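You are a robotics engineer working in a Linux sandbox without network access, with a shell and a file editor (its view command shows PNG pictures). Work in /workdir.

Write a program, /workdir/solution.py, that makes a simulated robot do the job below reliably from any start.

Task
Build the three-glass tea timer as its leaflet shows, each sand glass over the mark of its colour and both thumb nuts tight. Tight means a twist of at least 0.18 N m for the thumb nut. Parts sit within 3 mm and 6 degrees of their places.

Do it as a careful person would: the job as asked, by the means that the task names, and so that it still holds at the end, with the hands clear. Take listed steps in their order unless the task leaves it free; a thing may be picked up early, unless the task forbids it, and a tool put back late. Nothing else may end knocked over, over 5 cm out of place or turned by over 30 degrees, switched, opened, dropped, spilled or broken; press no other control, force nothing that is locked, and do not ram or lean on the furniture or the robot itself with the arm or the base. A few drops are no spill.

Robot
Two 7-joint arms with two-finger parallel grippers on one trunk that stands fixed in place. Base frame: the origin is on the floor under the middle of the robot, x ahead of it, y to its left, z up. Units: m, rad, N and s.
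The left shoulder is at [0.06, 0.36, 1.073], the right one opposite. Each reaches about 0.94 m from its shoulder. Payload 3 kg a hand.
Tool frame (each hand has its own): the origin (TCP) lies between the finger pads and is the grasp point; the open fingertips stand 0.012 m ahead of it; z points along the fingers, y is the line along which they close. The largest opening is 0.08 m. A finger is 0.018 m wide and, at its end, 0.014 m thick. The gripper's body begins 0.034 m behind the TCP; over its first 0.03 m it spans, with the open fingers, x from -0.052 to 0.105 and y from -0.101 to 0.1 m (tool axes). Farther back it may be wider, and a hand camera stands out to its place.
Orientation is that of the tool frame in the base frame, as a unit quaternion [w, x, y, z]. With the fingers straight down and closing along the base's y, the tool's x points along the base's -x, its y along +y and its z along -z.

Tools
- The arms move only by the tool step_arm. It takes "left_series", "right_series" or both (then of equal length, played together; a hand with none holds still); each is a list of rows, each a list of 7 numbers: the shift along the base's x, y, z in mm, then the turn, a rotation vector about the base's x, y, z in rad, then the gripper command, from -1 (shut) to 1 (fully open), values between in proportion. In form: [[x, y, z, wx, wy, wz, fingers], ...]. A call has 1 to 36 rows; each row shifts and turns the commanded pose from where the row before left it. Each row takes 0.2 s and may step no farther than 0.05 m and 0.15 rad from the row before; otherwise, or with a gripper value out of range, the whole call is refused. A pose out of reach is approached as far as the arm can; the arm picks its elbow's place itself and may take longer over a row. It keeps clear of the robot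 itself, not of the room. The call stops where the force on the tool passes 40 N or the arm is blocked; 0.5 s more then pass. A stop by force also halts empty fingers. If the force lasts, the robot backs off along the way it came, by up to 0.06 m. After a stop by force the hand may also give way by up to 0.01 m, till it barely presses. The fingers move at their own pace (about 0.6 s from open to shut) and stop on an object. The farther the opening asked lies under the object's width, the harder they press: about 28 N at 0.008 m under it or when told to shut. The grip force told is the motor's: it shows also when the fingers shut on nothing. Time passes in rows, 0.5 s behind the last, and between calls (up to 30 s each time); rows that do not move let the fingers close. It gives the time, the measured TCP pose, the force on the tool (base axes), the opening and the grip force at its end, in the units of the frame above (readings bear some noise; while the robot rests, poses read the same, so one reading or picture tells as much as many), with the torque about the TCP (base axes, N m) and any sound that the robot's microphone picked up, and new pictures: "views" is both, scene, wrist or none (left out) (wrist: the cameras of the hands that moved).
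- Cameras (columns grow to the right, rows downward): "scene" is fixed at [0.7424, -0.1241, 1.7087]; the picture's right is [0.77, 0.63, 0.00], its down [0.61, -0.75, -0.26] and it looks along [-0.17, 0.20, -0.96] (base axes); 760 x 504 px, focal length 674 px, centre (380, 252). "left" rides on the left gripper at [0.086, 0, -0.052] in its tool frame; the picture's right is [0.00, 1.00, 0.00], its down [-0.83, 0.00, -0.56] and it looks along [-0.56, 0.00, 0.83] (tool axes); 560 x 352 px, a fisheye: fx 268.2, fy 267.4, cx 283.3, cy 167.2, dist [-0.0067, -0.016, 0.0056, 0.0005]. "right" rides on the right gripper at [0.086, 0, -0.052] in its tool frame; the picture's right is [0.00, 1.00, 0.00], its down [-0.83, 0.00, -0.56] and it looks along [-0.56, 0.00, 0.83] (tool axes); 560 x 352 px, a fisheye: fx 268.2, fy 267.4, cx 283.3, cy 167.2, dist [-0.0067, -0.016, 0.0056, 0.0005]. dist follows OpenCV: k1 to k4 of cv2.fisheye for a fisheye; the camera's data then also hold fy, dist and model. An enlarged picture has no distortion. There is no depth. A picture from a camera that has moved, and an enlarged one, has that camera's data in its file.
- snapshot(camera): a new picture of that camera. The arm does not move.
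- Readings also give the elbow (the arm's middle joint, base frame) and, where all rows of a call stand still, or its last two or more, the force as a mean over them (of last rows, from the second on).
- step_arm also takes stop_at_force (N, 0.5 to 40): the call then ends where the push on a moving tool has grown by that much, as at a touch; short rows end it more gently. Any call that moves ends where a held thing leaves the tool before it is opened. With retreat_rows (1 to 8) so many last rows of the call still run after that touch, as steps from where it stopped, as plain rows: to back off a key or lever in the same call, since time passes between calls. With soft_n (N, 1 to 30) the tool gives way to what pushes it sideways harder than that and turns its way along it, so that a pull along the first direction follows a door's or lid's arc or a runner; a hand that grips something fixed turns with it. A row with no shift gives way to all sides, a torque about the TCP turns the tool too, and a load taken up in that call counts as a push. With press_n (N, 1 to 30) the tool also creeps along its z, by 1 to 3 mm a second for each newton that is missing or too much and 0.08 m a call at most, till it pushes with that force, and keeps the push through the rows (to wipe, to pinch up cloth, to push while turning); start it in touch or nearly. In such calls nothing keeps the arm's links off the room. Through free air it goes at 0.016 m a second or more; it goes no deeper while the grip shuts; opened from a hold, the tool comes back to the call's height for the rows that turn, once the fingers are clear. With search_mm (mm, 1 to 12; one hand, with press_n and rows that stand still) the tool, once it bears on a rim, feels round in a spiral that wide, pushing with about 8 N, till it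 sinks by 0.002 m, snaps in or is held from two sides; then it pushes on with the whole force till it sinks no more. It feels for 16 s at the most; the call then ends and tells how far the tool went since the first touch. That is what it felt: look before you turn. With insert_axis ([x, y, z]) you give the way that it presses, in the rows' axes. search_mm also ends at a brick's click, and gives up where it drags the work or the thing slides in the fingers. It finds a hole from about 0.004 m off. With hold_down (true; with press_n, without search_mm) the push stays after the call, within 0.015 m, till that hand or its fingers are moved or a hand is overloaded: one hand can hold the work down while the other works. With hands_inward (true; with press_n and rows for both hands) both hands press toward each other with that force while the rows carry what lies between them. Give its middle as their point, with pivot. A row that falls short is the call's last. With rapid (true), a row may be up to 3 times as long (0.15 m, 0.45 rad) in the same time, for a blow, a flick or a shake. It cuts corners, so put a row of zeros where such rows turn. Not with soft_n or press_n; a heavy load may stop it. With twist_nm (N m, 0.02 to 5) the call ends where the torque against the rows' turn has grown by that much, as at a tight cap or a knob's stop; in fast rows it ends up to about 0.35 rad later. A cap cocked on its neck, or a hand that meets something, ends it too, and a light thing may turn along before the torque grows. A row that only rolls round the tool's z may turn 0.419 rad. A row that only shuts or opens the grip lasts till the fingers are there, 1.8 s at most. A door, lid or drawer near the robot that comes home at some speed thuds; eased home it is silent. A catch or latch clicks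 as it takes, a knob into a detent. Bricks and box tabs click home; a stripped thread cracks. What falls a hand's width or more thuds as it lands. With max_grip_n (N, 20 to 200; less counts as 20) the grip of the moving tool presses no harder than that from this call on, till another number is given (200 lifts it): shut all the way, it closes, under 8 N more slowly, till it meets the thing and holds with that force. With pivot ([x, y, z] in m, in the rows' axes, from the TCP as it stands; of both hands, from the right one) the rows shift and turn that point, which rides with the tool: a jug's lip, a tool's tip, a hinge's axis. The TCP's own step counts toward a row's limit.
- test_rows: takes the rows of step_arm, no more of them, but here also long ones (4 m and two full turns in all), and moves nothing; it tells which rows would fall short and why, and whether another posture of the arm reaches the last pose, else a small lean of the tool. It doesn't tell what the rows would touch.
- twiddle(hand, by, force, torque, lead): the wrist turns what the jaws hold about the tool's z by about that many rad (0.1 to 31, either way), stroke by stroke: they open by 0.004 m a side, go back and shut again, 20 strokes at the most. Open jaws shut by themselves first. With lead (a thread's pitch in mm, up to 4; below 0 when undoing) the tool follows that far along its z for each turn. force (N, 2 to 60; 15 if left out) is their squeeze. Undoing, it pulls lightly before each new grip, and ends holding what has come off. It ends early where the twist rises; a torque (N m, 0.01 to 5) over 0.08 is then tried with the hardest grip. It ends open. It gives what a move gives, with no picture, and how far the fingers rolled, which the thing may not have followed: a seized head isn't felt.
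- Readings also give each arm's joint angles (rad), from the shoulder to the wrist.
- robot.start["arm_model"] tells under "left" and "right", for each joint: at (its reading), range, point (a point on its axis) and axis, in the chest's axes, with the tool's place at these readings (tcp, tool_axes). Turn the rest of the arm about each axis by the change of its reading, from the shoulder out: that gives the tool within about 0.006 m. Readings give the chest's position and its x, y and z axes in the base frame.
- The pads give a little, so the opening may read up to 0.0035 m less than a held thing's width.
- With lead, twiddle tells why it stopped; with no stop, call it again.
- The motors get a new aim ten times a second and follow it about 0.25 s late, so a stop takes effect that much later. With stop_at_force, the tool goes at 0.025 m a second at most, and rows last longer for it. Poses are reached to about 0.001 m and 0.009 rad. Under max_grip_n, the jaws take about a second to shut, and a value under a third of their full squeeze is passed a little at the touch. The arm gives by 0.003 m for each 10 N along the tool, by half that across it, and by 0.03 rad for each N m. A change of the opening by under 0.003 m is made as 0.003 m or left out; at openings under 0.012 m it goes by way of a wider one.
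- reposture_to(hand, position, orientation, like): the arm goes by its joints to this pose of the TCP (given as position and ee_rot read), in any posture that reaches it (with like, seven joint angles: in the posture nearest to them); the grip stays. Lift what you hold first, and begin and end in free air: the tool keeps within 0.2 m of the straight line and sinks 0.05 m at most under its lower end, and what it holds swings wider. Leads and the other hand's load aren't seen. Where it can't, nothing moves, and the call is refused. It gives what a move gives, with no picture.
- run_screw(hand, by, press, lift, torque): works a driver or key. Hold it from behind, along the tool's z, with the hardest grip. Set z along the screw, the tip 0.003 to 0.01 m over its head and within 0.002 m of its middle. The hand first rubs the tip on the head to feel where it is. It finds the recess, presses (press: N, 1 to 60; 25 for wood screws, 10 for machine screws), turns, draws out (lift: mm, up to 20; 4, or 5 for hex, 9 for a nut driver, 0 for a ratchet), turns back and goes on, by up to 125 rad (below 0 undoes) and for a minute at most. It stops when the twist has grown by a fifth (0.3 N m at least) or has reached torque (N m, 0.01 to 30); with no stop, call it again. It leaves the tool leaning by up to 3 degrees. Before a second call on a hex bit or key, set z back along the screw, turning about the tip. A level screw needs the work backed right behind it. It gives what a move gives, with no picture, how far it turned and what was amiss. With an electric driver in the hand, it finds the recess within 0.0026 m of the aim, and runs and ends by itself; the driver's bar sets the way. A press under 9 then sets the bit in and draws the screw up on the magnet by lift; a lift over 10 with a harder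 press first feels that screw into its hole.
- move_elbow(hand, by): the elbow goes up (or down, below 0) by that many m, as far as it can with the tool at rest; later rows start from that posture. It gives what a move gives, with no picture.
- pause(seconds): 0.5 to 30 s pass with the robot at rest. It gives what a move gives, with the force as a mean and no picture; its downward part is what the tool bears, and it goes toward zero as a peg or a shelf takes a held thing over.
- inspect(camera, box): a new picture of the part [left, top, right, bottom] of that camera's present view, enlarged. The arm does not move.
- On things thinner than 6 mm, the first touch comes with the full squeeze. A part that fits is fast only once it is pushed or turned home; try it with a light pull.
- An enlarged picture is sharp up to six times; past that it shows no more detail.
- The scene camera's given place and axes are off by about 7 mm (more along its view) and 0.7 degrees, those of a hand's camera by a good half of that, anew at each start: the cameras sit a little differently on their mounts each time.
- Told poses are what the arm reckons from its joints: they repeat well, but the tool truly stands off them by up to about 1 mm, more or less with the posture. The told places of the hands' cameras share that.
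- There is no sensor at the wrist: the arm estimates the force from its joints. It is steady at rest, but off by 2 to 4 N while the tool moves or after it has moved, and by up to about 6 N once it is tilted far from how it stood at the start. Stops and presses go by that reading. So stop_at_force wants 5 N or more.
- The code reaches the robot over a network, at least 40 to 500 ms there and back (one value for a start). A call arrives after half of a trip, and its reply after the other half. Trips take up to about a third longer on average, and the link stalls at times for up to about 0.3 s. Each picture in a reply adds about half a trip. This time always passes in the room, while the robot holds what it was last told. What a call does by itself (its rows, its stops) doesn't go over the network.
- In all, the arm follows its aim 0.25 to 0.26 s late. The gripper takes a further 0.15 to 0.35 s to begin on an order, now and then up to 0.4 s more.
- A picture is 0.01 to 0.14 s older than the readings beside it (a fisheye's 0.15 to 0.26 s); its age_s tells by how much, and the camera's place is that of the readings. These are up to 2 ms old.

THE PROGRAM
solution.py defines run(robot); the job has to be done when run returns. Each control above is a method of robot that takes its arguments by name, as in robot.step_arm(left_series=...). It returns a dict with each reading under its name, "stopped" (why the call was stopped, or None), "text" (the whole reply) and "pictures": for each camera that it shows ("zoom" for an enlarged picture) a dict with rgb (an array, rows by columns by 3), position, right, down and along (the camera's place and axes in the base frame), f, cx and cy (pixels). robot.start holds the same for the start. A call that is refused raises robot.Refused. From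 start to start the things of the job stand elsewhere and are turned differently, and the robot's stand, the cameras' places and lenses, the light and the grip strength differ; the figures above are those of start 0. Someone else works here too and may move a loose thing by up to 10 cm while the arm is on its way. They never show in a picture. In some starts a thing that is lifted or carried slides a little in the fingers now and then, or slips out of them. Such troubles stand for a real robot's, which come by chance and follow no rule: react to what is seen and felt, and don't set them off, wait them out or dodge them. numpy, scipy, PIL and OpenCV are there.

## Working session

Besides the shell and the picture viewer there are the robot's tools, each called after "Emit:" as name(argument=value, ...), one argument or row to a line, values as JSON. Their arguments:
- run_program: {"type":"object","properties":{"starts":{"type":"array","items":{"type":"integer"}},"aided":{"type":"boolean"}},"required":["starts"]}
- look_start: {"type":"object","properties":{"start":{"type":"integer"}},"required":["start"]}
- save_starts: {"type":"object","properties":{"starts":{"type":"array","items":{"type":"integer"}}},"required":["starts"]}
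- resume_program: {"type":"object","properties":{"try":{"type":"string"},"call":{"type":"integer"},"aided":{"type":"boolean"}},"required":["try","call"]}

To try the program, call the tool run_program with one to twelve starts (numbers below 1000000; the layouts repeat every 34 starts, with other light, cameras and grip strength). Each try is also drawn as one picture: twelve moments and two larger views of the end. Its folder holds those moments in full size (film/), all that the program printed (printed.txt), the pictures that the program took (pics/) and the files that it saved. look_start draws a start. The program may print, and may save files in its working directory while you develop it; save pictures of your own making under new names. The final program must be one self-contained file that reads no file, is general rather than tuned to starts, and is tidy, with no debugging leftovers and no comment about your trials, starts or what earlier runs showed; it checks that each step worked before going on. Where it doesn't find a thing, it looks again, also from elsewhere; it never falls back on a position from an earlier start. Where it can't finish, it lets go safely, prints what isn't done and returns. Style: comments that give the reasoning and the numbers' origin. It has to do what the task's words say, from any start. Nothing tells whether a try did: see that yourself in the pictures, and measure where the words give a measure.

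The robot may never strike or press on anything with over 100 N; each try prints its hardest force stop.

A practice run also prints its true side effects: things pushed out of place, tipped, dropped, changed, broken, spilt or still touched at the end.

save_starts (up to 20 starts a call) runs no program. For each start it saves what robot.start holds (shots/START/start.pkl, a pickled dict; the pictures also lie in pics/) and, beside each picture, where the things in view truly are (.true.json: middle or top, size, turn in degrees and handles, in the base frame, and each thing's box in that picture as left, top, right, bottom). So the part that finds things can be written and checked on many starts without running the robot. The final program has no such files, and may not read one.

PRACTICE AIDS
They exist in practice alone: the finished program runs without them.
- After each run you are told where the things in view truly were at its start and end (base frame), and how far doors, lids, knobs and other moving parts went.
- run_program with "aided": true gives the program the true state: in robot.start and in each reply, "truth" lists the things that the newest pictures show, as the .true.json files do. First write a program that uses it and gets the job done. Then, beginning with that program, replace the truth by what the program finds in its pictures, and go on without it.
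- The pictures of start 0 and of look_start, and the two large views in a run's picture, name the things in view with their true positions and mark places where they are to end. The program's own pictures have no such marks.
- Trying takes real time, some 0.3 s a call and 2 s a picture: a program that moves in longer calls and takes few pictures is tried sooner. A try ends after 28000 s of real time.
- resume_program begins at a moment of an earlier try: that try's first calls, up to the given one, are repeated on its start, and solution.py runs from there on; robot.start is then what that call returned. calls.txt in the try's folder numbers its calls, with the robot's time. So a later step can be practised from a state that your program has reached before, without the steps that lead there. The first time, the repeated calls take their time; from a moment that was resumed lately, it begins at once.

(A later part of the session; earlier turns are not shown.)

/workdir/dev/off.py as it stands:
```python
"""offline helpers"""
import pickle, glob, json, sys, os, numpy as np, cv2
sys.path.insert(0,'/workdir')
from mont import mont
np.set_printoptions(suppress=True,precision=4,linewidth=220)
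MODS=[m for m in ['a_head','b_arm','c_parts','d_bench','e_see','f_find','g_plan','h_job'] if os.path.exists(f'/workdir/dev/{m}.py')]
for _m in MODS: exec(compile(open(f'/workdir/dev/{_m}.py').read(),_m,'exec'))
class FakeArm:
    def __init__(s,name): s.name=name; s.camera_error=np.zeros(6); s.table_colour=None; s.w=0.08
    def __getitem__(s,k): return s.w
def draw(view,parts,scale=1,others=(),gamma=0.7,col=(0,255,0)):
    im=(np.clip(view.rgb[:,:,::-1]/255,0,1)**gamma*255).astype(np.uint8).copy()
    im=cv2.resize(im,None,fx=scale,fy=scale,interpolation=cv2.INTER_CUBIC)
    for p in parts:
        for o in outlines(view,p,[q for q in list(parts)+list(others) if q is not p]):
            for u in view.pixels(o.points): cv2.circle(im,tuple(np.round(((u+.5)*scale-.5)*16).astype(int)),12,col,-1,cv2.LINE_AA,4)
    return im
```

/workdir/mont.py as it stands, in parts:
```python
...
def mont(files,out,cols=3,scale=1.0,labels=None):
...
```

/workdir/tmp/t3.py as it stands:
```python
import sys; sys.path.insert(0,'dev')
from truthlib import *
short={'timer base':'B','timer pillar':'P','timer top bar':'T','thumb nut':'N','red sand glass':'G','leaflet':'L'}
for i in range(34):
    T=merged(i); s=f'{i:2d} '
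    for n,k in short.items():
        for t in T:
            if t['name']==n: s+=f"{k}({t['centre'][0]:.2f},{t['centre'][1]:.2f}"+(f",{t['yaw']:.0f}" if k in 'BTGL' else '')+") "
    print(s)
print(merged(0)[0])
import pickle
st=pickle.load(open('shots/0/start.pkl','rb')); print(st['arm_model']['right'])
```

```bash
cd /workdir && cat dev/t1.py; cat dev/t2.py; cat dev/truthlib.py; cat mont.py; cat last.sh; python3 tmp/t3.py | head -40
```

```text
def run(robot):
    np.set_printoptions(suppress=True, precision=4, linewidth=200)
    R = Arm(robot, 'right'); L = Arm(robot, 'left')
    T = {}
    def upd(r):
        n = {}
        for t in r.get('truth') or []: n.setdefault(t['name'], []).append(t)
        T.update(n)
    def look():
        upd(robot.snapshot(camera='scene'))
    def show(tag, r=None):
        r = R.readings
        print(tag, r['t'], R.position, 'yaw', round(heading([R.orientation[1,1], -R.orientation[0,1]]),1), 'F', R['wrist_force'], 'M', R['moment'], R['width'], R['grip_force'], [l for l in r['text'].split('\n') if not l.startswith(('t:', 'left_', 'right_', 'chest'))])
    def tr():
        look(); upd(robot.snapshot(camera='right'))
        print('    ', [(t['centre'], t['yaw'], t['tilt']) for n in ['timer base', 'timer top bar', 'thumb nut'] for t in T[n]])
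    upd(robot.start)
    L.move(L.aim.at_height(1.1), Pose(np.array([0.38, 0.33, 1.15])))
    R.move(Pose(np.array([0.5, -0.25, 1.1]))); look()
    def base():
        B = T['timer base'][0]; c = np.array(B['centre']); c[2] = 0
        return c, turn_z(B['yaw'])[:, 0], B['yaw']
    def fine(pose):
        R.move(pose); R.call('pause', seconds=0.5)
        for i in range(3):
            e = pose.p - R.position
            if np.hypot(*e[:2]) < 0.0005: break
            R.move(R.aim.shifted(e)); R.call('pause', seconds=0.5)
    def pick(pose, w, width):
        for k in range(3):
            R.fingers = w / 0.04 - 1
            R.move(pose.at_height(0.98), pose.shifted(up(0.03))); fine(pose); R.set_opening(0)
            s = R.move(pose.shifted(up(0.04)), step=0.01) or R.move(pose.at_height(0.98))
            if not s and R.holds(width): return
            print('pick failed', s)
    def lower(d):
        R.move(R.aim.shifted(up(-d)), step=0.01, stop_at_force=6); show('lower')
    c, u, yaw = base()
    mode = 'A' if c[1] > 0.06 else 'B' if c[1] > 0 else 'C'
    print(mode)
    for t, s in zip(sorted(T['timer pillar'], key=lambda t: t['centre'][0]), (1, -1)):
        p = np.array(t['centre']); p[2] = 0.824
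        tilt = 10 if flat_distance(p, R.shoulder) < 0.83 else 30
        y = heading(p - R.shoulder)
        pick(Pose(p, y, tilt), 0.04, 0.015)
        c, u, yaw = base(); q = c + s * 0.064 * u
        R.move(Pose(q + up(0.98), y, tilt)); fine(Pose(q + up(0.942), y, tilt)); lower(0.12)
        R.set_opening(0.035); R.move(R.aim.at_height(0.98)); tr()
    t = T['timer top bar'][0]; p = np.array(t['centre']); p[2] = 0.753
    pick(Pose(p, t['yaw']), 0.07, 0.04)
    c, u, yaw = base(); y = min(R.yaws_for(c, yaw, 180), key=lambda y: abs(y - 50))
    R.move(Pose(c + up(0.98), y)); fine(Pose(c + up(0.866), y)); lower(0.03); R.set_opening(0.06); R.move(R.aim.at_height(0.98)); tr()
    for t, s in zip(list(T['thumb nut']), (1, -1)):
        p = np.array(t['centre']); p[2] = 0.7445
        c, u, yaw = base()
        d = p - c; best = None
        y = min(R.yaws_for(p, heading(d), 360), key=lambda y: abs(y - 50), default=heading(p - R.shoulder))
        if p[1] > 0.15: y = 180
        pick(Pose(p, y), 0.05, 0.027)
        q = c + s * 0.064 * u; y = 60
        R.move(Pose(q + up(0.98), y)); fine(Pose(q + up(0.876), y)); lower(0.02); tr()
        for k in range(4):
            r = R.call('twiddle', hand='right', by=20, force=15, lead=1.0, torque=0.3 if mode == 'A' else 0.05); show('twiddle'); print(R['joint angles']); tr()
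            if r['stopped'] or 'rise' in r['text'] or 'rose' in r['text']: break
        R.take_measured_as_aim()
        if mode != 'A':
            R.set_opening(0)
            for k in range(2):
                rows = [[0, 0, 0, 0, 0, 0, -1]] * 5 + [[0, 0, 0, 0, 0, -0.04, -1]] * 25
                R.call('step_arm', right_series=rows, press_n=15 if mode == 'B' else 25, twist_nm=0.15 * (k + 1)); show('twist'); R.call('pause', seconds=0.5); show('pause'); tr()
            R.take_measured_as_aim()
        R.set_opening(0.05); R.move(R.aim.at_height(0.98)); tr()
    R.move(Pose(np.array([0.5, -0.25, 1.1]))); tr()


def run(robot):
    np.set_printoptions(suppress=True, precision=4, linewidth=200)
    R = Arm(robot, 'right'); L = Arm(robot, 'left')
    T = {}
    def upd(r):
        n = {}
        for t in r.get('truth') or []: n.setdefault(t['name'], []).append(t)
        T.update(n)
    def look():
        upd(robot.snapshot(camera='scene'))
    def show(tag, r=None):
        r = R.readings
        print(tag, r['t'], R.position, 'yaw', round(heading([R.orientation[1,1], -R.orientation[0,1]]),1), 'F', R['wrist_force'], 'M', R['moment'], R['width'], R['grip_force'], [l for l in r['text'].split('\n') if not l.startswith(('t:', 'left_', 'right_', 'chest'))])
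    def tr():
        look(); upd(robot.snapshot(camera='right'))
        print('    ', [(t['centre'], t['yaw'], t['tilt']) for n in ['timer base', 'timer top bar', 'thumb nut'] for t in T[n]])
    upd(robot.start)
    L.move(L.aim.at_height(1.1), Pose(np.array([0.38, 0.33, 1.15])))
    R.move(Pose(np.array([0.5, -0.25, 1.1]))); look()
    def base():
        B = T['timer base'][0]; c = np.array(B['centre']); c[2] = 0
        return c, turn_z(B['yaw'])[:, 0], B['yaw']
    def fine(pose):
        R.move(pose); R.call('pause', seconds=0.5)
        for i in range(3):
            e = pose.p - R.position
            if np.hypot(*e[:2]) < 0.0005: break
            R.move(R.aim.shifted(e)); R.call('pause', seconds=0.5)
    def pick(pose, w, width):
        for k in range(3):
            R.fingers = w / 0.04 - 1
            R.move(pose.at_height(0.98), pose.shifted(up(0.03))); fine(pose); R.set_opening(0)
            s = R.move(pose.shifted(up(0.04)), step=0.01) or R.move(pose.at_height(0.98))
            if not s and R.holds(width): return
            print('pick failed', s)
    def lower(d):
        R.move(R.aim.shifted(up(-d)), step=0.01, stop_at_force=6); show('lower')
    c, u, yaw = base()
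    mode = 'A' if c[1] > 0.06 else 'B' if c[1] > 0 else 'C'
    print(mode)
    for t, s in zip(sorted(T['timer pillar'], key=lambda t: t['centre'][0]), (1, -1)):
        p = np.array(t['centre']); p[2] = 0.824
        tilt = 10 if flat_distance(p, R.shoulder) < 0.83 else 30
        y = heading(p - R.shoulder)
        pick(Pose(p, y, tilt), 0.04, 0.015)
        c, u, yaw = base(); q = c + s * 0.064 * u
        R.move(Pose(q + up(0.98), y, tilt)); fine(Pose(q + up(0.942), y, tilt)); lower(0.12)
        R.set_opening(0.035); R.move(R.aim.at_height(0.98)); tr()
    t = T['timer top bar'][0]; p = np.array(t['centre']); p[2] = 0.753
    pick(Pose(p, t['yaw']), 0.07, 0.04)
    c, u, yaw = base(); y = min(R.yaws_for(c, yaw, 180), key=lambda y: abs(y - 50))
    R.move(Pose(c + up(0.98), y)); fine(Pose(c + up(0.866), y)); lower(0.03); R.set_opening(0.06); R.move(R.aim.at_height(0.98)); tr()
    R.move(Pose(np.array([0.5, 0.137, 0.98]), 60)); upd(robot.snapshot(camera='right'))
    t = max(T['thumb nut'], key=lambda t: t['centre'][1])
    p = np.array(t['centre']); p[2] = 0.7445
    c, u, yaw = base()
    pick(Pose(p, 60), 0.05, 0.027); upd(robot.snapshot(camera='right'))
    c, u, yaw = base()
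    q = c + 0.064 * u; own = heading(q - R.shoulder); y = own + 170
    def st(tag):
        upd(robot.snapshot(camera='right')); r = R.readings
        n = max(T['thumb nut'], key=lambda t: t['centre'][2]); B = T['timer base'][0]
        print(tag, r['t'], R.position, round(heading([R.orientation[1,1], -R.orientation[0,1]]),1), 'F', R['wrist_force'], 'M', R['moment'], R['width'], R['grip_force'], 'nut', n['centre'][2], n['yaw'], 'base', B['yaw'], B['tilt'], 'rel', round(wrap(n['yaw'] - B['yaw'])), (r['stopped'] or '')[:60], r.get('sound', ''), flush=True)
        return n, B
    R.move(Pose(q + up(0.98), y)); fine(Pose(q + up(0.876), y)); lower(0.02); st('down')
    R.move(Pose(np.array([q[0], q[1], R.position[2]]), y))
    def regrip(z):
        R.set_opening(0.036)
        R.move(Pose(q + up(z + 0.001), y), turn=20); R.move(Pose(q + up(z), y)); R.call('pause', seconds=0.5)
        R.set_opening(0); return st('regrip')
    for k in range(6):
        a = R.aim
        R.move(a.shifted(up(-0.001)))
        R.move(Pose(a.p + up(-0.00175), a.yaw - 270), turn=20); n, B = st('stroke')
        R.move(R.aim.shifted(up(0.001)))
        regrip(0.869 - 0.00075 * (k + 1))
    for j in range(4): R.call('pause', seconds=0.5); st('pause')
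    rel = None; still = 0
    for k in range(4):
        R.move(R.aim.shifted(up(-0.004)), step=0.001); st('pressed')
        for j in range(26):
            R.move(Pose(R.aim.p + up(-0.001 / 36), R.aim.yaw - 10), turn=5); n, B = st('turn')
            r = wrap(n['yaw'] - B['yaw'])
            still += rel is not None and abs(wrap(r - rel)) < 5; rel = r
            if still >= 2: break
        if still >= 2: break
        R.move(R.aim.shifted(up(0.004))); regrip(0.864)
    R.move(R.aim.shifted(up(0.004))); regrip(0.864)
    for depth in (0.004, 0.004, 0.004):
        R.move(R.aim.shifted(up(-depth)), step=0.001); st('pressed')
        for j in range(10):
            R.move(Pose(R.aim.p, R.aim.yaw - 4), turn=2); st('tight')
    for j in range(10):
        R.move(Pose(R.aim.p, R.aim.yaw + 4), turn=2); st('undo')
    R.move(R.aim.shifted(up(0.012)));R.set_opening(0.05); R.move(R.aim.at_height(0.98))
    for i in range(40): print('.' * 60)
import json,pickle,numpy as np
def merged(i):
    T={}
    for c in ['scene','left','right']:
        for t in json.load(open(f'/workdir/shots/{i}/pics/000_{c}.true.json'))['things']:
            T[(t['name'],tuple(t['centre']))]=t
    return list(T.values())
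import sys,cv2,numpy as np
def mont(files,out,cols=3,scale=1.0,labels=None):
    ims=[cv2.imread(f) if isinstance(f,str) else f for f in files]
    h=max(i.shape[0] for i in ims);w=max(i.shape[1] for i in ims)
    rows=(len(ims)+cols-1)//cols
    M=np.zeros((rows*h,cols*w,3),np.uint8)
    for k,i in enumerate(ims):
        i=i.copy()
        if labels: cv2.putText(i,str(labels[k]),(5,22),0,0.7,(0,255,255),2)
        M[k//cols*h:k//cols*h+i.shape[0],k%cols*w:k%cols*w+i.shape[1]]=i
    if scale!=1: M=cv2.resize(M,None,fx=scale,fy=scale,interpolation=cv2.INTER_AREA if scale<1 else cv2.INTER_CUBIC)
    cv2.imwrite(out,M)
if __name__=='__main__':
    import os
    mont(sys.argv[4:],sys.argv[1],int(sys.argv[2]),float(sys.argv[3]),[os.path.basename(f)[:-4] for f in sys.argv[4:]])
#!/bin/bash
# print the latest run folder
ls -d /workdir/runs/* | tail -${1:-1}
 0 B(0.62,0.02,-87) P(0.77,0.15) P(0.83,0.17) T(0.44,0.08,-8) N(0.59,0.21) N(0.52,-0.06) G(0.39,-0.04,0) L(0.59,0.36,5) 
 1 B(0.78,0.17,178) P(0.73,0.04) P(0.80,0.03) T(0.44,0.17,20) N(0.58,-0.02) N(0.51,0.09) G(0.43,-0.02,-4) L(0.62,0.37,-7) 
 2 B(0.62,-0.05,-44) P(0.72,0.08) P(0.79,0.08) T(0.44,0.06,-22) N(0.50,0.14) N(0.58,0.06) G(0.38,-0.08,7) L(0.62,0.35,-2) 
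 3 B(0.44,0.15,3) P(0.73,0.07) P(0.79,0.05) T(0.34,0.04,-22) N(0.41,-0.14) N(0.63,-0.01) G(0.40,-0.07,-2) L(0.65,0.32,-2) 
 4 B(0.67,0.05,148) P(0.82,-0.05) P(0.88,-0.07) T(0.43,0.08,-25) N(0.64,-0.10) N(0.70,-0.11) G(0.51,-0.08,2) L(0.62,0.34,-1) 
 5 B(0.62,0.10,103) P(0.72,0.06) P(0.79,0.06) T(0.47,0.15,12) N(0.85,0.24) N(0.77,-0.04) G(0.44,-0.02,1) L(0.56,0.35,9) 
 6 B(0.61,0.14,15) P(0.80,0.09) P(0.85,0.13) T(0.39,0.12,22) N(0.82,0.00) N(0.70,-0.02) G(0.46,-0.02,2) L(0.61,0.38,3) 
 7 B(0.61,0.11,166) P(0.78,0.09) P(0.84,0.06) T(0.41,0.20,-19) N(0.64,0.23) N(0.76,0.21) G(0.45,0.01,-9) L(0.60,0.45,-15) 
 8 B(0.56,0.07,-110) P(0.74,0.09) P(0.81,0.11) T(0.37,0.14,-7) N(0.65,0.01) N(0.62,0.19) G(0.38,-0.03,-11) L(0.55,0.34,5) 
 9 B(0.64,0.11,171) P(0.68,-0.02) P(0.74,0.02) T(0.34,0.07,-28) N(0.54,-0.07) N(0.82,-0.04) G(0.40,-0.08,-5) L(0.54,0.33,5) 
10 B(0.62,0.01,106) P(0.72,-0.07) P(0.79,-0.08) T(0.44,0.10,28) N(0.53,-0.06) N(0.75,0.14) G(0.38,-0.08,-4) L(0.60,0.31,1) 
11 B(0.64,0.08,-154) P(0.69,-0.10) P(0.76,-0.10) T(0.42,0.12,-18) N(0.55,-0.09) N(0.85,0.07) G(0.39,-0.07,6) L(0.54,0.29,3) 
12 B(0.79,-0.01,99) P(0.68,-0.03) P(0.65,-0.09) T(0.73,0.27,-98) N(0.69,0.04) N(0.63,-0.23) G(0.62,0.29,-82) 
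13 B(0.64,0.00,-68) P(0.75,-0.03) P(0.82,-0.05) T(0.43,0.08,21) N(0.63,0.14) N(0.73,0.14) G(0.42,-0.08,-1) L(0.66,0.31,-6) 
14 B(0.73,0.10,-30) P(0.75,-0.09) P(0.82,-0.08) T(0.50,0.04,26) N(0.90,-0.12) N(0.74,-0.01) G(0.51,-0.07,-4) L(0.71,0.32,-5) 
15 B(0.78,0.16,2) P(0.70,0.04) P(0.77,0.06) T(0.40,0.17,-3) N(0.78,-0.04) N(0.58,-0.05) G(0.44,-0.02,-5) L(0.65,0.40,15) 
16 B(0.41,0.19,-178) P(0.81,0.04) P(0.87,0.08) T(0.44,0.10,-8) N(0.66,0.16) N(0.71,0.09) G(0.44,0.02,5) L(0.69,0.40,-20) 
17 B(0.61,0.03,-7) P(0.64,-0.05) P(0.70,-0.09) T(0.39,0.06,-10) N(0.85,-0.02) N(0.76,0.15) G(0.40,-0.08,9) L(0.66,0.32,5) 
18 B(0.64,0.04,12) P(0.82,0.12) P(0.89,0.12) T(0.39,0.10,24) N(0.77,-0.04) N(0.62,0.12) G(0.42,-0.09,-4) L(0.69,0.31,10) 
19 B(0.67,0.09,-122) P(0.78,-0.08) P(0.85,-0.08) T(0.45,0.11,-18) N(0.84,0.04) N(0.72,-0.04) G(0.47,-0.08,-2) L(0.65,0.33,1) 
20 B(0.63,-0.05,99) P(0.76,-0.06) P(0.83,-0.03) T(0.39,0.01,-10) N(0.54,0.01) N(0.62,0.08) G(0.41,-0.08,-5) L(0.55,0.26,13) 
21 B(0.71,0.07,179) P(0.83,0.04) P(0.90,0.04) T(0.50,0.10,23) N(0.73,-0.02) N(0.78,-0.05) G(0.42,-0.04,-3) L(0.58,0.33,-10) 
22 B(0.77,0.07,-168) P(0.84,-0.04) P(0.91,-0.07) T(0.47,0.08,-32) N(0.61,0.04) N(0.69,-0.05) G(0.48,-0.09,-4) L(0.74,0.29,2) 
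23 B(0.37,0.10,-168) P(0.69,0.01) P(0.76,-0.01) T(0.35,-0.01,0) N(0.60,0.01) N(0.83,-0.05) G(0.48,-0.09,0) L(0.64,0.28,4) 
24 B(0.65,-0.02,175) P(0.74,0.07) P(0.81,0.09) T(0.33,0.03,6) N(0.57,0.14) N(0.64,0.18) G(0.39,-0.09,-2) L(0.54,0.33,4) 
25 B(0.51,0.05,89) P(0.77,0.11) P(0.84,0.12) T(0.39,0.02,9) N(0.71,-0.08) N(0.66,-0.04) G(0.45,-0.09,10) L(0.56,0.32,9) 
26 B(0.70,0.11,92) P(0.67,-0.06) P(0.65,-0.12) T(0.70,0.34,-94) N(0.56,0.10) N(0.62,-0.23) G(0.62,0.34,-95) L(0.92,0.10,-74) 
27 B(0.53,0.06,-67) P(0.71,-0.08) P(0.78,-0.09) T(0.37,0.00,-6) N(0.65,0.07) N(0.59,-0.08) G(0.38,-0.08,5) L(0.59,0.28,-1) 
28 B(0.77,0.13,-91) P(0.70,-0.06) P(0.66,-0.12) T(0.75,0.35,-89) N(0.59,0.14) N(0.61,-0.23) G(0.62,0.27,-86) 
29 B(0.62,0.07,-89) P(0.81,0.07) P(0.88,0.08) T(0.48,0.09,20) N(0.69,-0.08) N(0.62,-0.10) G(0.50,-0.11,0) L(0.75,0.35,-12) 
30 B(0.61,0.06,103) P(0.78,-0.01) P(0.84,-0.05) T(0.34,0.10,-19) N(0.75,-0.12) N(0.77,0.10) G(0.51,-0.08,-1) L(0.53,0.32,-17) 
31 B(0.61,0.07,-39) P(0.75,-0.10) P(0.82,-0.10) T(0.41,0.04,-28) N(0.67,-0.07) N(0.88,-0.10) G(0.43,-0.07,6) L(0.55,0.34,-14) 
32 B(0.64,0.07,-53) P(0.82,-0.02) P(0.88,0.01) T(0.45,0.15,-17) N(0.74,0.20) N(0.69,0.21) G(0.44,-0.05,1) L(0.76,0.37,3) 
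33 B(0.79,0.08,157) P(0.68,-0.02) P(0.75,-0.02) T(0.44,0.08,0) N(0.62,0.01) N(0.72,-0.09) G(0.46,-0.09,-8) L(0.64,0.28,-7) 
{'name': 'timer base', 'centre': [0.623, 0.018, 0.793], 'size': [0.16, 0.054, 0.126], 'yaw': -87.0, 'tilt': 0, 'foot_top_z': [0.73, 0.856], 'box': [392, 45, 514, 109]}
{'at': [0.1323, 0.11275, 0.08343, 1.91951, -0.01047, 1.10898, 0.22096], 'range': [[-2.86234, 2.86234], [-1.72788, 1.72788], [-2.86234, 2.86234], [0.10472, 3.03687], [-2.86234, 2.86234], [-0.57596, 3.12414], [-3.64774, 2.07694]], 'point': [[0.06, -0.36, 0.0], [0.06, -0.36, 0.0], [0.0952, -0.3553, 0.314], [0.1753, -0.3377, 0.3047], [0.547, -0.2556, 0.2078], [0.547, -0.2556, 0.2078], [0.6329, -0.2363, 0.1009]], 'axis': [[0.0, 0.0, 1.0], [-0.1319, 0.9913, 0.0], [0.1115, 0.0148, 0.9937], [-0.2135, 0.9769, 0.0094], [0.8741, 0.1953, -0.4448], [-0.2181, 0.9759, 0.0], [0.0009, 0.0002, -1.0]], 'slides': [False, False, False, False, False, False, False], 'tcp': [0.633, -0.2363, 0.0009], 'tool_axes': [[-1.0, 0.0011, -0.0009], [0.0011, 1.0, 0.0002], [0.0009, 0.0002, -1.0]]}
```

View /workdir/start0/pics/000_scene.png

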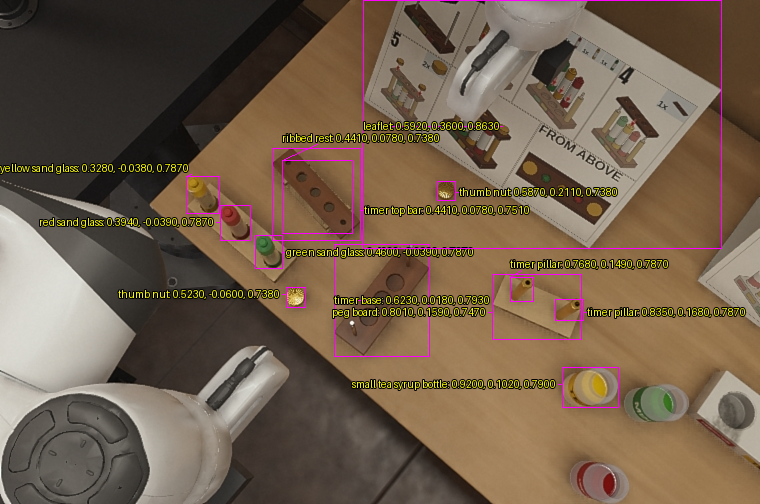

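```bash
cd /workdir && cat > tmp/v1.py <<'E'
exec(open('/workdir/dev/off.py').read())
d=pickle.load(open(f'runs/011_start16/data.pkl','rb'))
ims=[v['pic']['rgb'][:,:,::-1].copy() for v in d['views'] if v['tag']=='survey']
print([(v['tag'],v['hand']) for v in d['views']])
print({k:(v if k!='rgb' else v.shape) for k,v in d['views'][0]['pic'].items()})
print({k:(v if k!='rgb' else v.shape) for k,v in d['views'][-1]['pic'].items()})
mont(ims,'tmp/m1.png',2,1.0)
for k,v in d['truth'].items(): print(k,[(t['centre'],t['size']) for t in v])
E
python3 tmp/v1.py; cat dev/e5.py | head -70
```

```text
[('survey', 'left'), ('survey', 'right'), ('survey', 'left'), ('survey', 'right'), ('survey', 'left'), ('survey', 'right'), ('calib', 'left'), ('calib', 'left'), ('calib', 'left'), ('calib', 'left'), ('calib', 'left'), ('fingers', 'left'), ('calib', 'right'), ('calib', 'right'), ('calib', 'right'), ('calib', 'right'), ('calib', 'right'), ('fingers', 'right')]
{'position': array([0.3292, 0.2793, 1.1735]), 'right': array([-0.0012,  1.    , -0.0018]), 'down': array([0.9438, 0.0017, 0.3307]), 'along': array([ 0.3307, -0.0012, -0.9438]), 'f': 268.2, 'cx': 283.3, 'cy': 167.2, 'fy': 267.4, 'dist': array([-0.0067, -0.016 ,  0.0056,  0.0005]), 'model': 'fisheye', 'age_s': 0.217, 'rgb': (352, 560, 3)}
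{'position': array([0.4634, 0.2502, 0.9816]), 'right': array([ 0.7403, -0.6723,  0.001 ]), 'down': array([-0.556 , -0.6113,  0.5633]), 'along': array([-0.3781, -0.4175, -0.8263]), 'f': 1161.7, 'cx': 281.2, 'cy': -301.3, 'age_s': 0.242, 'rgb': (560, 560, 3)}
timer base [([0.405, 0.186, 0.793], [0.16, 0.054, 0.126])]
green sand glass [([0.504, 0.026, 0.787], [0.024, 0.024, 0.105])]
yellow sand glass [([0.372, 0.014, 0.787], [0.024, 0.024, 0.105])]
red sand glass [([0.438, 0.02, 0.787], [0.024, 0.024, 0.105])]
timer pillar [([0.812, 0.043, 0.787], [0.015, 0.014, 0.09]), ([0.872, 0.08, 0.787], [0.015, 0.014, 0.09])]
timer top bar [([0.444, 0.101, 0.751], [0.16, 0.04, 0.01])]
thumb nut [([0.663, 0.161, 0.738], [0.027, 0.027, 0.016]), ([0.707, 0.088, 0.738], [0.027, 0.027, 0.016])]
leaflet [([0.691, 0.396, 0.863], [0.42, 0.193, 0.265])]
ribbed rest [([0.444, 0.101, 0.738], [0.11, 0.05, 0.016])]
sand glass rack [([0.438, 0.02, 0.738], [0.18, 0.05, 0.016])]
small tea syrup bottle [([0.97, 0.152, 0.79], [0.047, 0.047, 0.12])]
peg board [([0.842, 0.061, 0.747], [0.12, 0.05, 0.034])]
def run(robot):
    x=X(robot); out=[]
    S={'left':np.array([0.06,0.36]),'right':np.array([0.06,-0.36])}
    cur={h:[x.pose(h)[0],0.,0.] for h in S}
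    def plan(h,p,yaw,tilt,n,g):
        p0,y0,t0=cur[h]; rows=[]; Rp=hand_R(y0,t0)
        for i in range(1,n+1):
            R=hand_R(y0+(yaw-y0)*i/n,t0+(tilt-t0)*i/n)
            rows.append([float(a) for a in list((np.array(p)-p0)/n*1000)+list(Rot.from_matrix(R@Rp.T).as_rotvec())+[g]]); Rp=R
        cur[h]=[np.array(p,float),yaw,tilt]; return rows
    def mv(T,g=1,**k):
        n=max(int(max(1,np.ceil(np.linalg.norm(np.array(t[0])-cur[h][0])/0.045),np.ceil(np.radians(np.hypot(t[1]-cur[h][1],t[2]-cur[h][2]))/0.14))) for h,t in T.items())
        r=x.upd(robot.step_arm(**{h+'_series':plan(h,*t,n,g) for h,t in T.items()},**k))
        if r['stopped']: print(r['stopped'])
        return r
    def keep(tag,h,p): out.append(dict(tag=tag,hand=h,pic=p,st={k:v for k,v in x.st.items() if k.startswith(h)}))
    mv({h:(np.array([*cur[h][0][:2],1.1]),0,0) for h in S})
    for xx,t,yl,yr in [(0.40,-15,0.28,-0.16),(0.56,-10,0.2,-0.2),(0.70,0,0.24,-0.12)]:
        r=mv({'left':([xx,yl,1.1],0,t),'right':([xx,yr,1.1],0,t)},views='wrist')
        for h in S: keep('survey',h,r['pictures'][h])
    B=x.truth['timer base'][0]; c=np.array(B['centre'][:2])
    park={'left':([0.35,0.48,1.15],0,0),'right':([0.35,-0.48,1.15],0,0)}
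    for h,o in [('left','right'),('right','left')]:
        d=c-S[h]; P=S[h]+d*min(1,0.72/np.linalg.norm(d)); az=np.degrees(np.arctan2(d[1],d[0]))
        mv({o:park[o]})
        mv({h:([*P,1.08],az,0)})
        sg=1 if h=='right' else -1
        for z,dy in [(1.02,0),(0.93,0),(0.93,-85),(0.93,85),(0.93,170)]:
            mv({h:([*P,z],az+sg*dy,0)},g=-1); x.pause()
            r=x.upd(robot.inspect(camera=h,box=[143,10,423,290])); keep('calib',h,r['pictures']['zoom'])
        r=x.upd(robot.inspect(camera=h,box=[233,235,333,335])); keep('fingers',h,r['pictures']['zoom'])
        mv({h:([*P,1.08],az,0)})
    pickle.dump(dict(views=out,truth=x.truth),open('data.pkl','wb'))
    sc=robot.start['pictures']['scene']
    if sc['along'][2]>-0.55:
        x.scene=sc; d=np.array([0.6,-0.05])-sc['position'][:2]; az=np.degrees(np.arctan2(d[1],d[0]))
        for k,yw in enumerate([az-90,az,az-180]):
            if -60<yw<220:
                mv({'right':([0.6,-0.05,0.9],yw,0)}); x.pause(); p=x.scene_zoom([0.6,-0.05,1.0],'hand%d'%k,0.14)
                pickle.dump((p,x.pose('right')),open('hand%d.pkl'%k,'wb'))
```

View /workdir/tmp/m1.png

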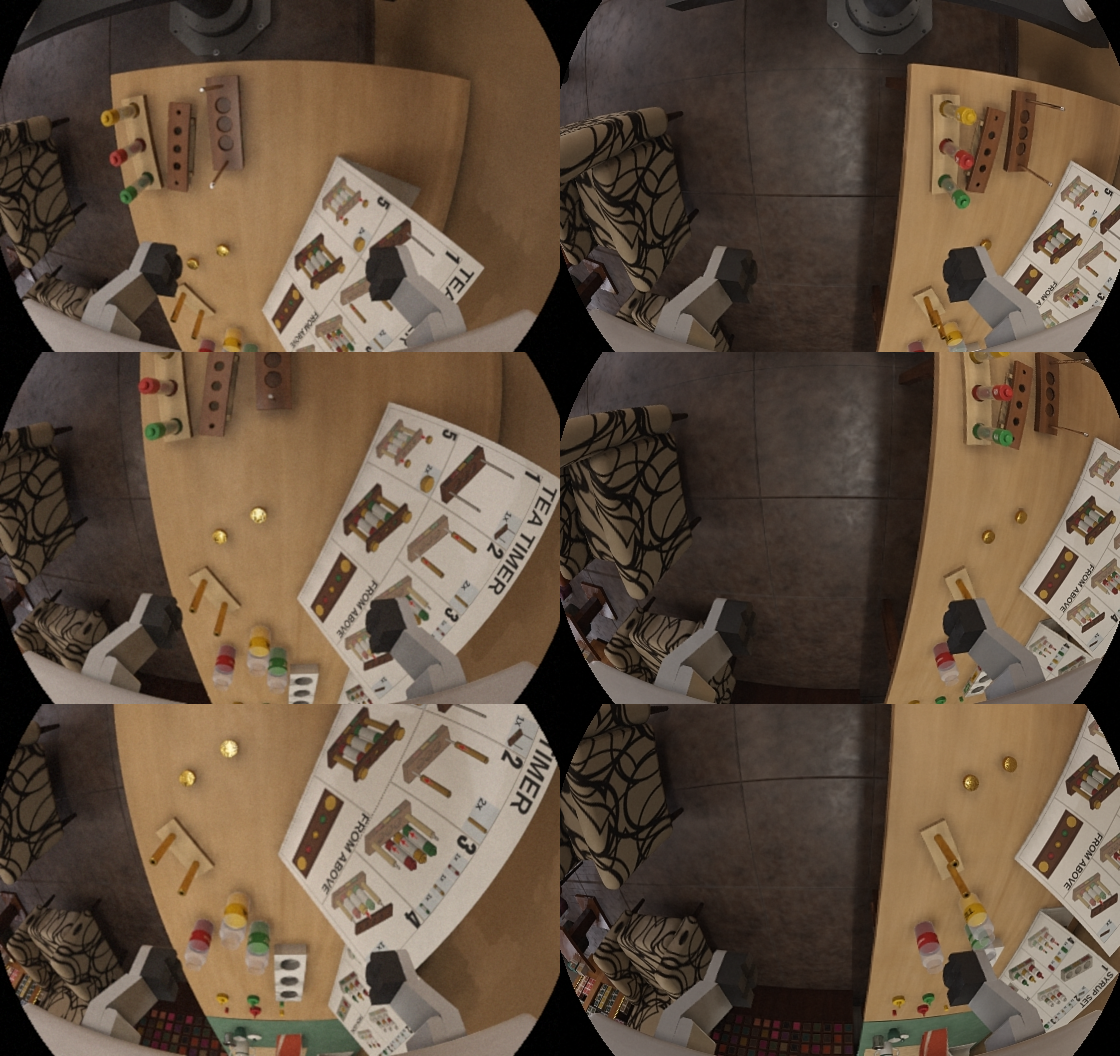

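```bash
cd /workdir && cat > tmp/v2.py <<'E'
exec(open('/workdir/dev/off.py').read())
ims=[]
for s in (1,14,16,26):
    d=pickle.load(open(f'runs/011_start{s}/data.pkl','rb'))
    for v in d['views']:
        if v['tag']=='fingers' and len(ims)<3 and (v['hand']=='left'): ims.append((np.clip(v['pic']['rgb'][:,:,::-1]/255,0,1)**0.6*255).astype(np.uint8))
d=pickle.load(open(f'runs/011_start14/data.pkl','rb'))
for v in [v for v in d['views'] if v['tag']=='calib'][1:4]: ims.append((np.clip(v['pic']['rgb'][:,:,::-1]/255,0,1)**0.8*255).astype(np.uint8))
mont(ims,'tmp/m1.png',3,0.8)
E
python3 tmp/v2.py; ls runs/009_start8 runs/009_start8/pics runs/008_start8 runs/006_start8| tr '\n' ' '; cat dev/lib0.py | head -60
```

```text
runs/006_start8: a_pre.png b_at.png c_held.png calls.txt d_held.png e_over.png f_over.png film film.png g_scene.png pics printed.txt solution.py  runs/008_start8: calls.txt d_held.png e_over.png f_over.png film film.png g_scene.png i_-1_0.png i_-2_0.png i_-3_0.png i_0_-1.png i_0_-2.png i_0_-3.png i_0_0.png i_0_1.png i_0_2.png i_0_3.png i_1_0.png i_2_0.png i_3_0.png pics printed.txt solution.py  runs/009_start8: a_p1.png b_p0.png b_p1.png b_p2.png c_p2.png calls.txt d_green0.png d_green1.png d_green2.png d_red0.png d_red1.png d_red2.png d_yellow0.png d_yellow1.png d_yellow2.png e_gl.png f_bar0.png f_bar1.png f_bar2.png f_bar3.png f_bar4.png film film.png g_nut0.png g_nut1.png g_nut2.png g_nut3.png pics printed.txt solution.py  runs/009_start8/pics: 103_scene.json 103_scene.png 110_scene.json 110_scene.png 111_zoom.json 111_zoom.png 118_zoom.json 118_zoom.png 124_zoom.json 124_zoom.png 125_scene.json 125_scene.png 133_zoom.json 133_zoom.png 136_zoom.json 136_zoom.png 143_zoom.json 143_zoom.png 149_zoom.json 149_zoom.png 150_scene.json 150_scene.png 158_zoom.json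 158_zoom.png 166_zoom.json 166_zoom.png 173_zoom.json 173_zoom.png 174_scene.json 174_scene.png 181_zoom.json 181_zoom.png 189_zoom.json 189_zoom.png 196_zoom.json 196_zoom.png 197_scene.json 197_scene.png 202_zoom.json 202_zoom.png 207_zoom.json 207_zoom.png 211_zoom.json 211_zoom.png 218_zoom.json 218_zoom.png 219_scene.json 219_scene.png 226_zoom.json 226_zoom.png 227_zoom.json 227_zoom.png 230_zoom.json 230_zoom.png 233_scene.json 233_scene.png 237_zoom.json 237_zoom.png 244_zoom.json 244_zoom.png 245_scene.json 245_scene.png 252_zoom.json 252_zoom.png 253_zoom.json 253_zoom.png import numpy as np, cv2, time, pickle
from scipy.spatial.transform import Rotation as Rot
np.set_printoptions(suppress=True,linewidth=200)
DOWN=np.diag([-1.,1,-1])
def hand_R(yaw,tilt=0):
    return Rot.from_euler('ZY',[yaw,-tilt],degrees=True).as_matrix()@DOWN
class X:
    def __init__(s,robot):
        s.robot=robot; s.st=dict(robot.start); s.truth={}; s.upd(robot.start); s.g={'left':1,'right':1}; s.pics={}
    def upd(s,r):
        s.st.update(r); s.last=r
        if r.get('truth'):
            n={}
            for t in r['truth']: n.setdefault(t['name'],[]).append(t)
            s.truth.update(n)
        return r
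    def pose(s,h):
        q=s.st[h+'_ee_rot']
        return np.array(s.st[h+'_position']),Rot.from_quat([q[1],q[2],q[3],q[0]]).as_matrix()
    def go(s,h,p=None,R=None,g=None,step=0.04,quiet=False,**k):
        p0,R0=s.pose(h)
        if p is None: p=p0
        if R is None: R=R0
        if g is not None: s.g[h]=g
        d=np.array(p)-p0; w=Rot.from_matrix(R@R0.T).as_rotvec()
        n=int(max(1,np.ceil(np.linalg.norm(d)/step),np.ceil(np.linalg.norm(w)/0.12)))
        rows=[[float(a) for a in list(d/n*1000)+list(w/n)+[s.g[h]]]]*n
        r=s.upd(s.robot.step_arm(**{h+'_series':rows},**k))
        p1,R1=s.pose(h)
        if not quiet: print('go',r['t'],r['stopped'],'at',p1,'err',np.round((p1-p)*1000,1),np.round(Rot.from_matrix(R1@R.T).as_rotvec()*1000),'F',r[h+'_wrist_force'],'w',r[h+'_width'],r[h+'_grip_force'],s.extra(r))
        return r
    def extra(s,r):
        return [l for l in r['text'].split('\n') if not (l.startswith(('t:','left_','right_','chest')) or 'joints allow' in l)]
    def rows(s,h,rows,**k):
        s.g[h]=rows[-1][6]
        r=s.upd(s.robot.step_arm(**{h+'_series':[[float(a) for a in x] for x in rows]},**k)); s.show(h,r); return r
    def show(s,h,r):
        print('   ',r['t'],r['stopped'],'at',r[h+'_position'],r[h+'_ee_rot'],'F',r[h+'_wrist_force'],'M',r[h+'_moment'],'w',r[h+'_width'],r[h+'_grip_force'],s.extra(r))
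    def grip(s,h,width,**k):
        return s.rows(h,[[0,0,0,0,0,0,width/0.04-1]],**k)
    def fine(s,h,p,R,n=4,tol=0.0004):
        for i in range(n):
            s.go(h,p,R,quiet=True)
            p1,R1=s.pose(h)
            if np.linalg.norm((p1-p)[:2])<tol and np.linalg.norm(Rot.from_matrix(R1@R.T).as_rotvec())<0.004: break
        print('fine',i,np.round((p1-p)*1000,1),np.round(Rot.from_matrix(R1@R.T).as_rotvec()*1000))
    def pause(s,t=0.5): return s.upd(s.robot.pause(seconds=t))
    def zoom(s,cam,box,name):
        r=s.upd(s.robot.inspect(camera=cam,box=box)); p=r['pictures']['zoom']
        cv2.imwrite(name+'.png',p['rgb'][:,:,::-1]); return p
    def snap(s,cam,name):
        r=s.upd(s.robot.snapshot(camera=cam)); p=r['pictures'][cam]
        cv2.imwrite(name+'.png',p['rgb'][:,:,::-1]); return p
    def scene_zoom(s,P,name,half=0.06):
        c=s.scene if hasattr(s,'scene') else s.robot.snapshot(camera='scene')['pictures']['scene']; s.scene=c
        d=np.array(P)-c['position']; z=d@c['along']; u=c['cx']+c['f']*(d@c['right'])/z; v=c['cy']+c['f']*(d@c['down'])/z; r=half*c['f']/z
        return s.zoom('scene',[int(u-1.5*r),int(v-r),int(u+1.5*r),int(v+r)],name)
    def T(s,name):
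        print('   truth',[(t['name'],t['centre'],t['yaw'],t['tilt']) for t in s.truth[name]]); return s.truth[name]
```

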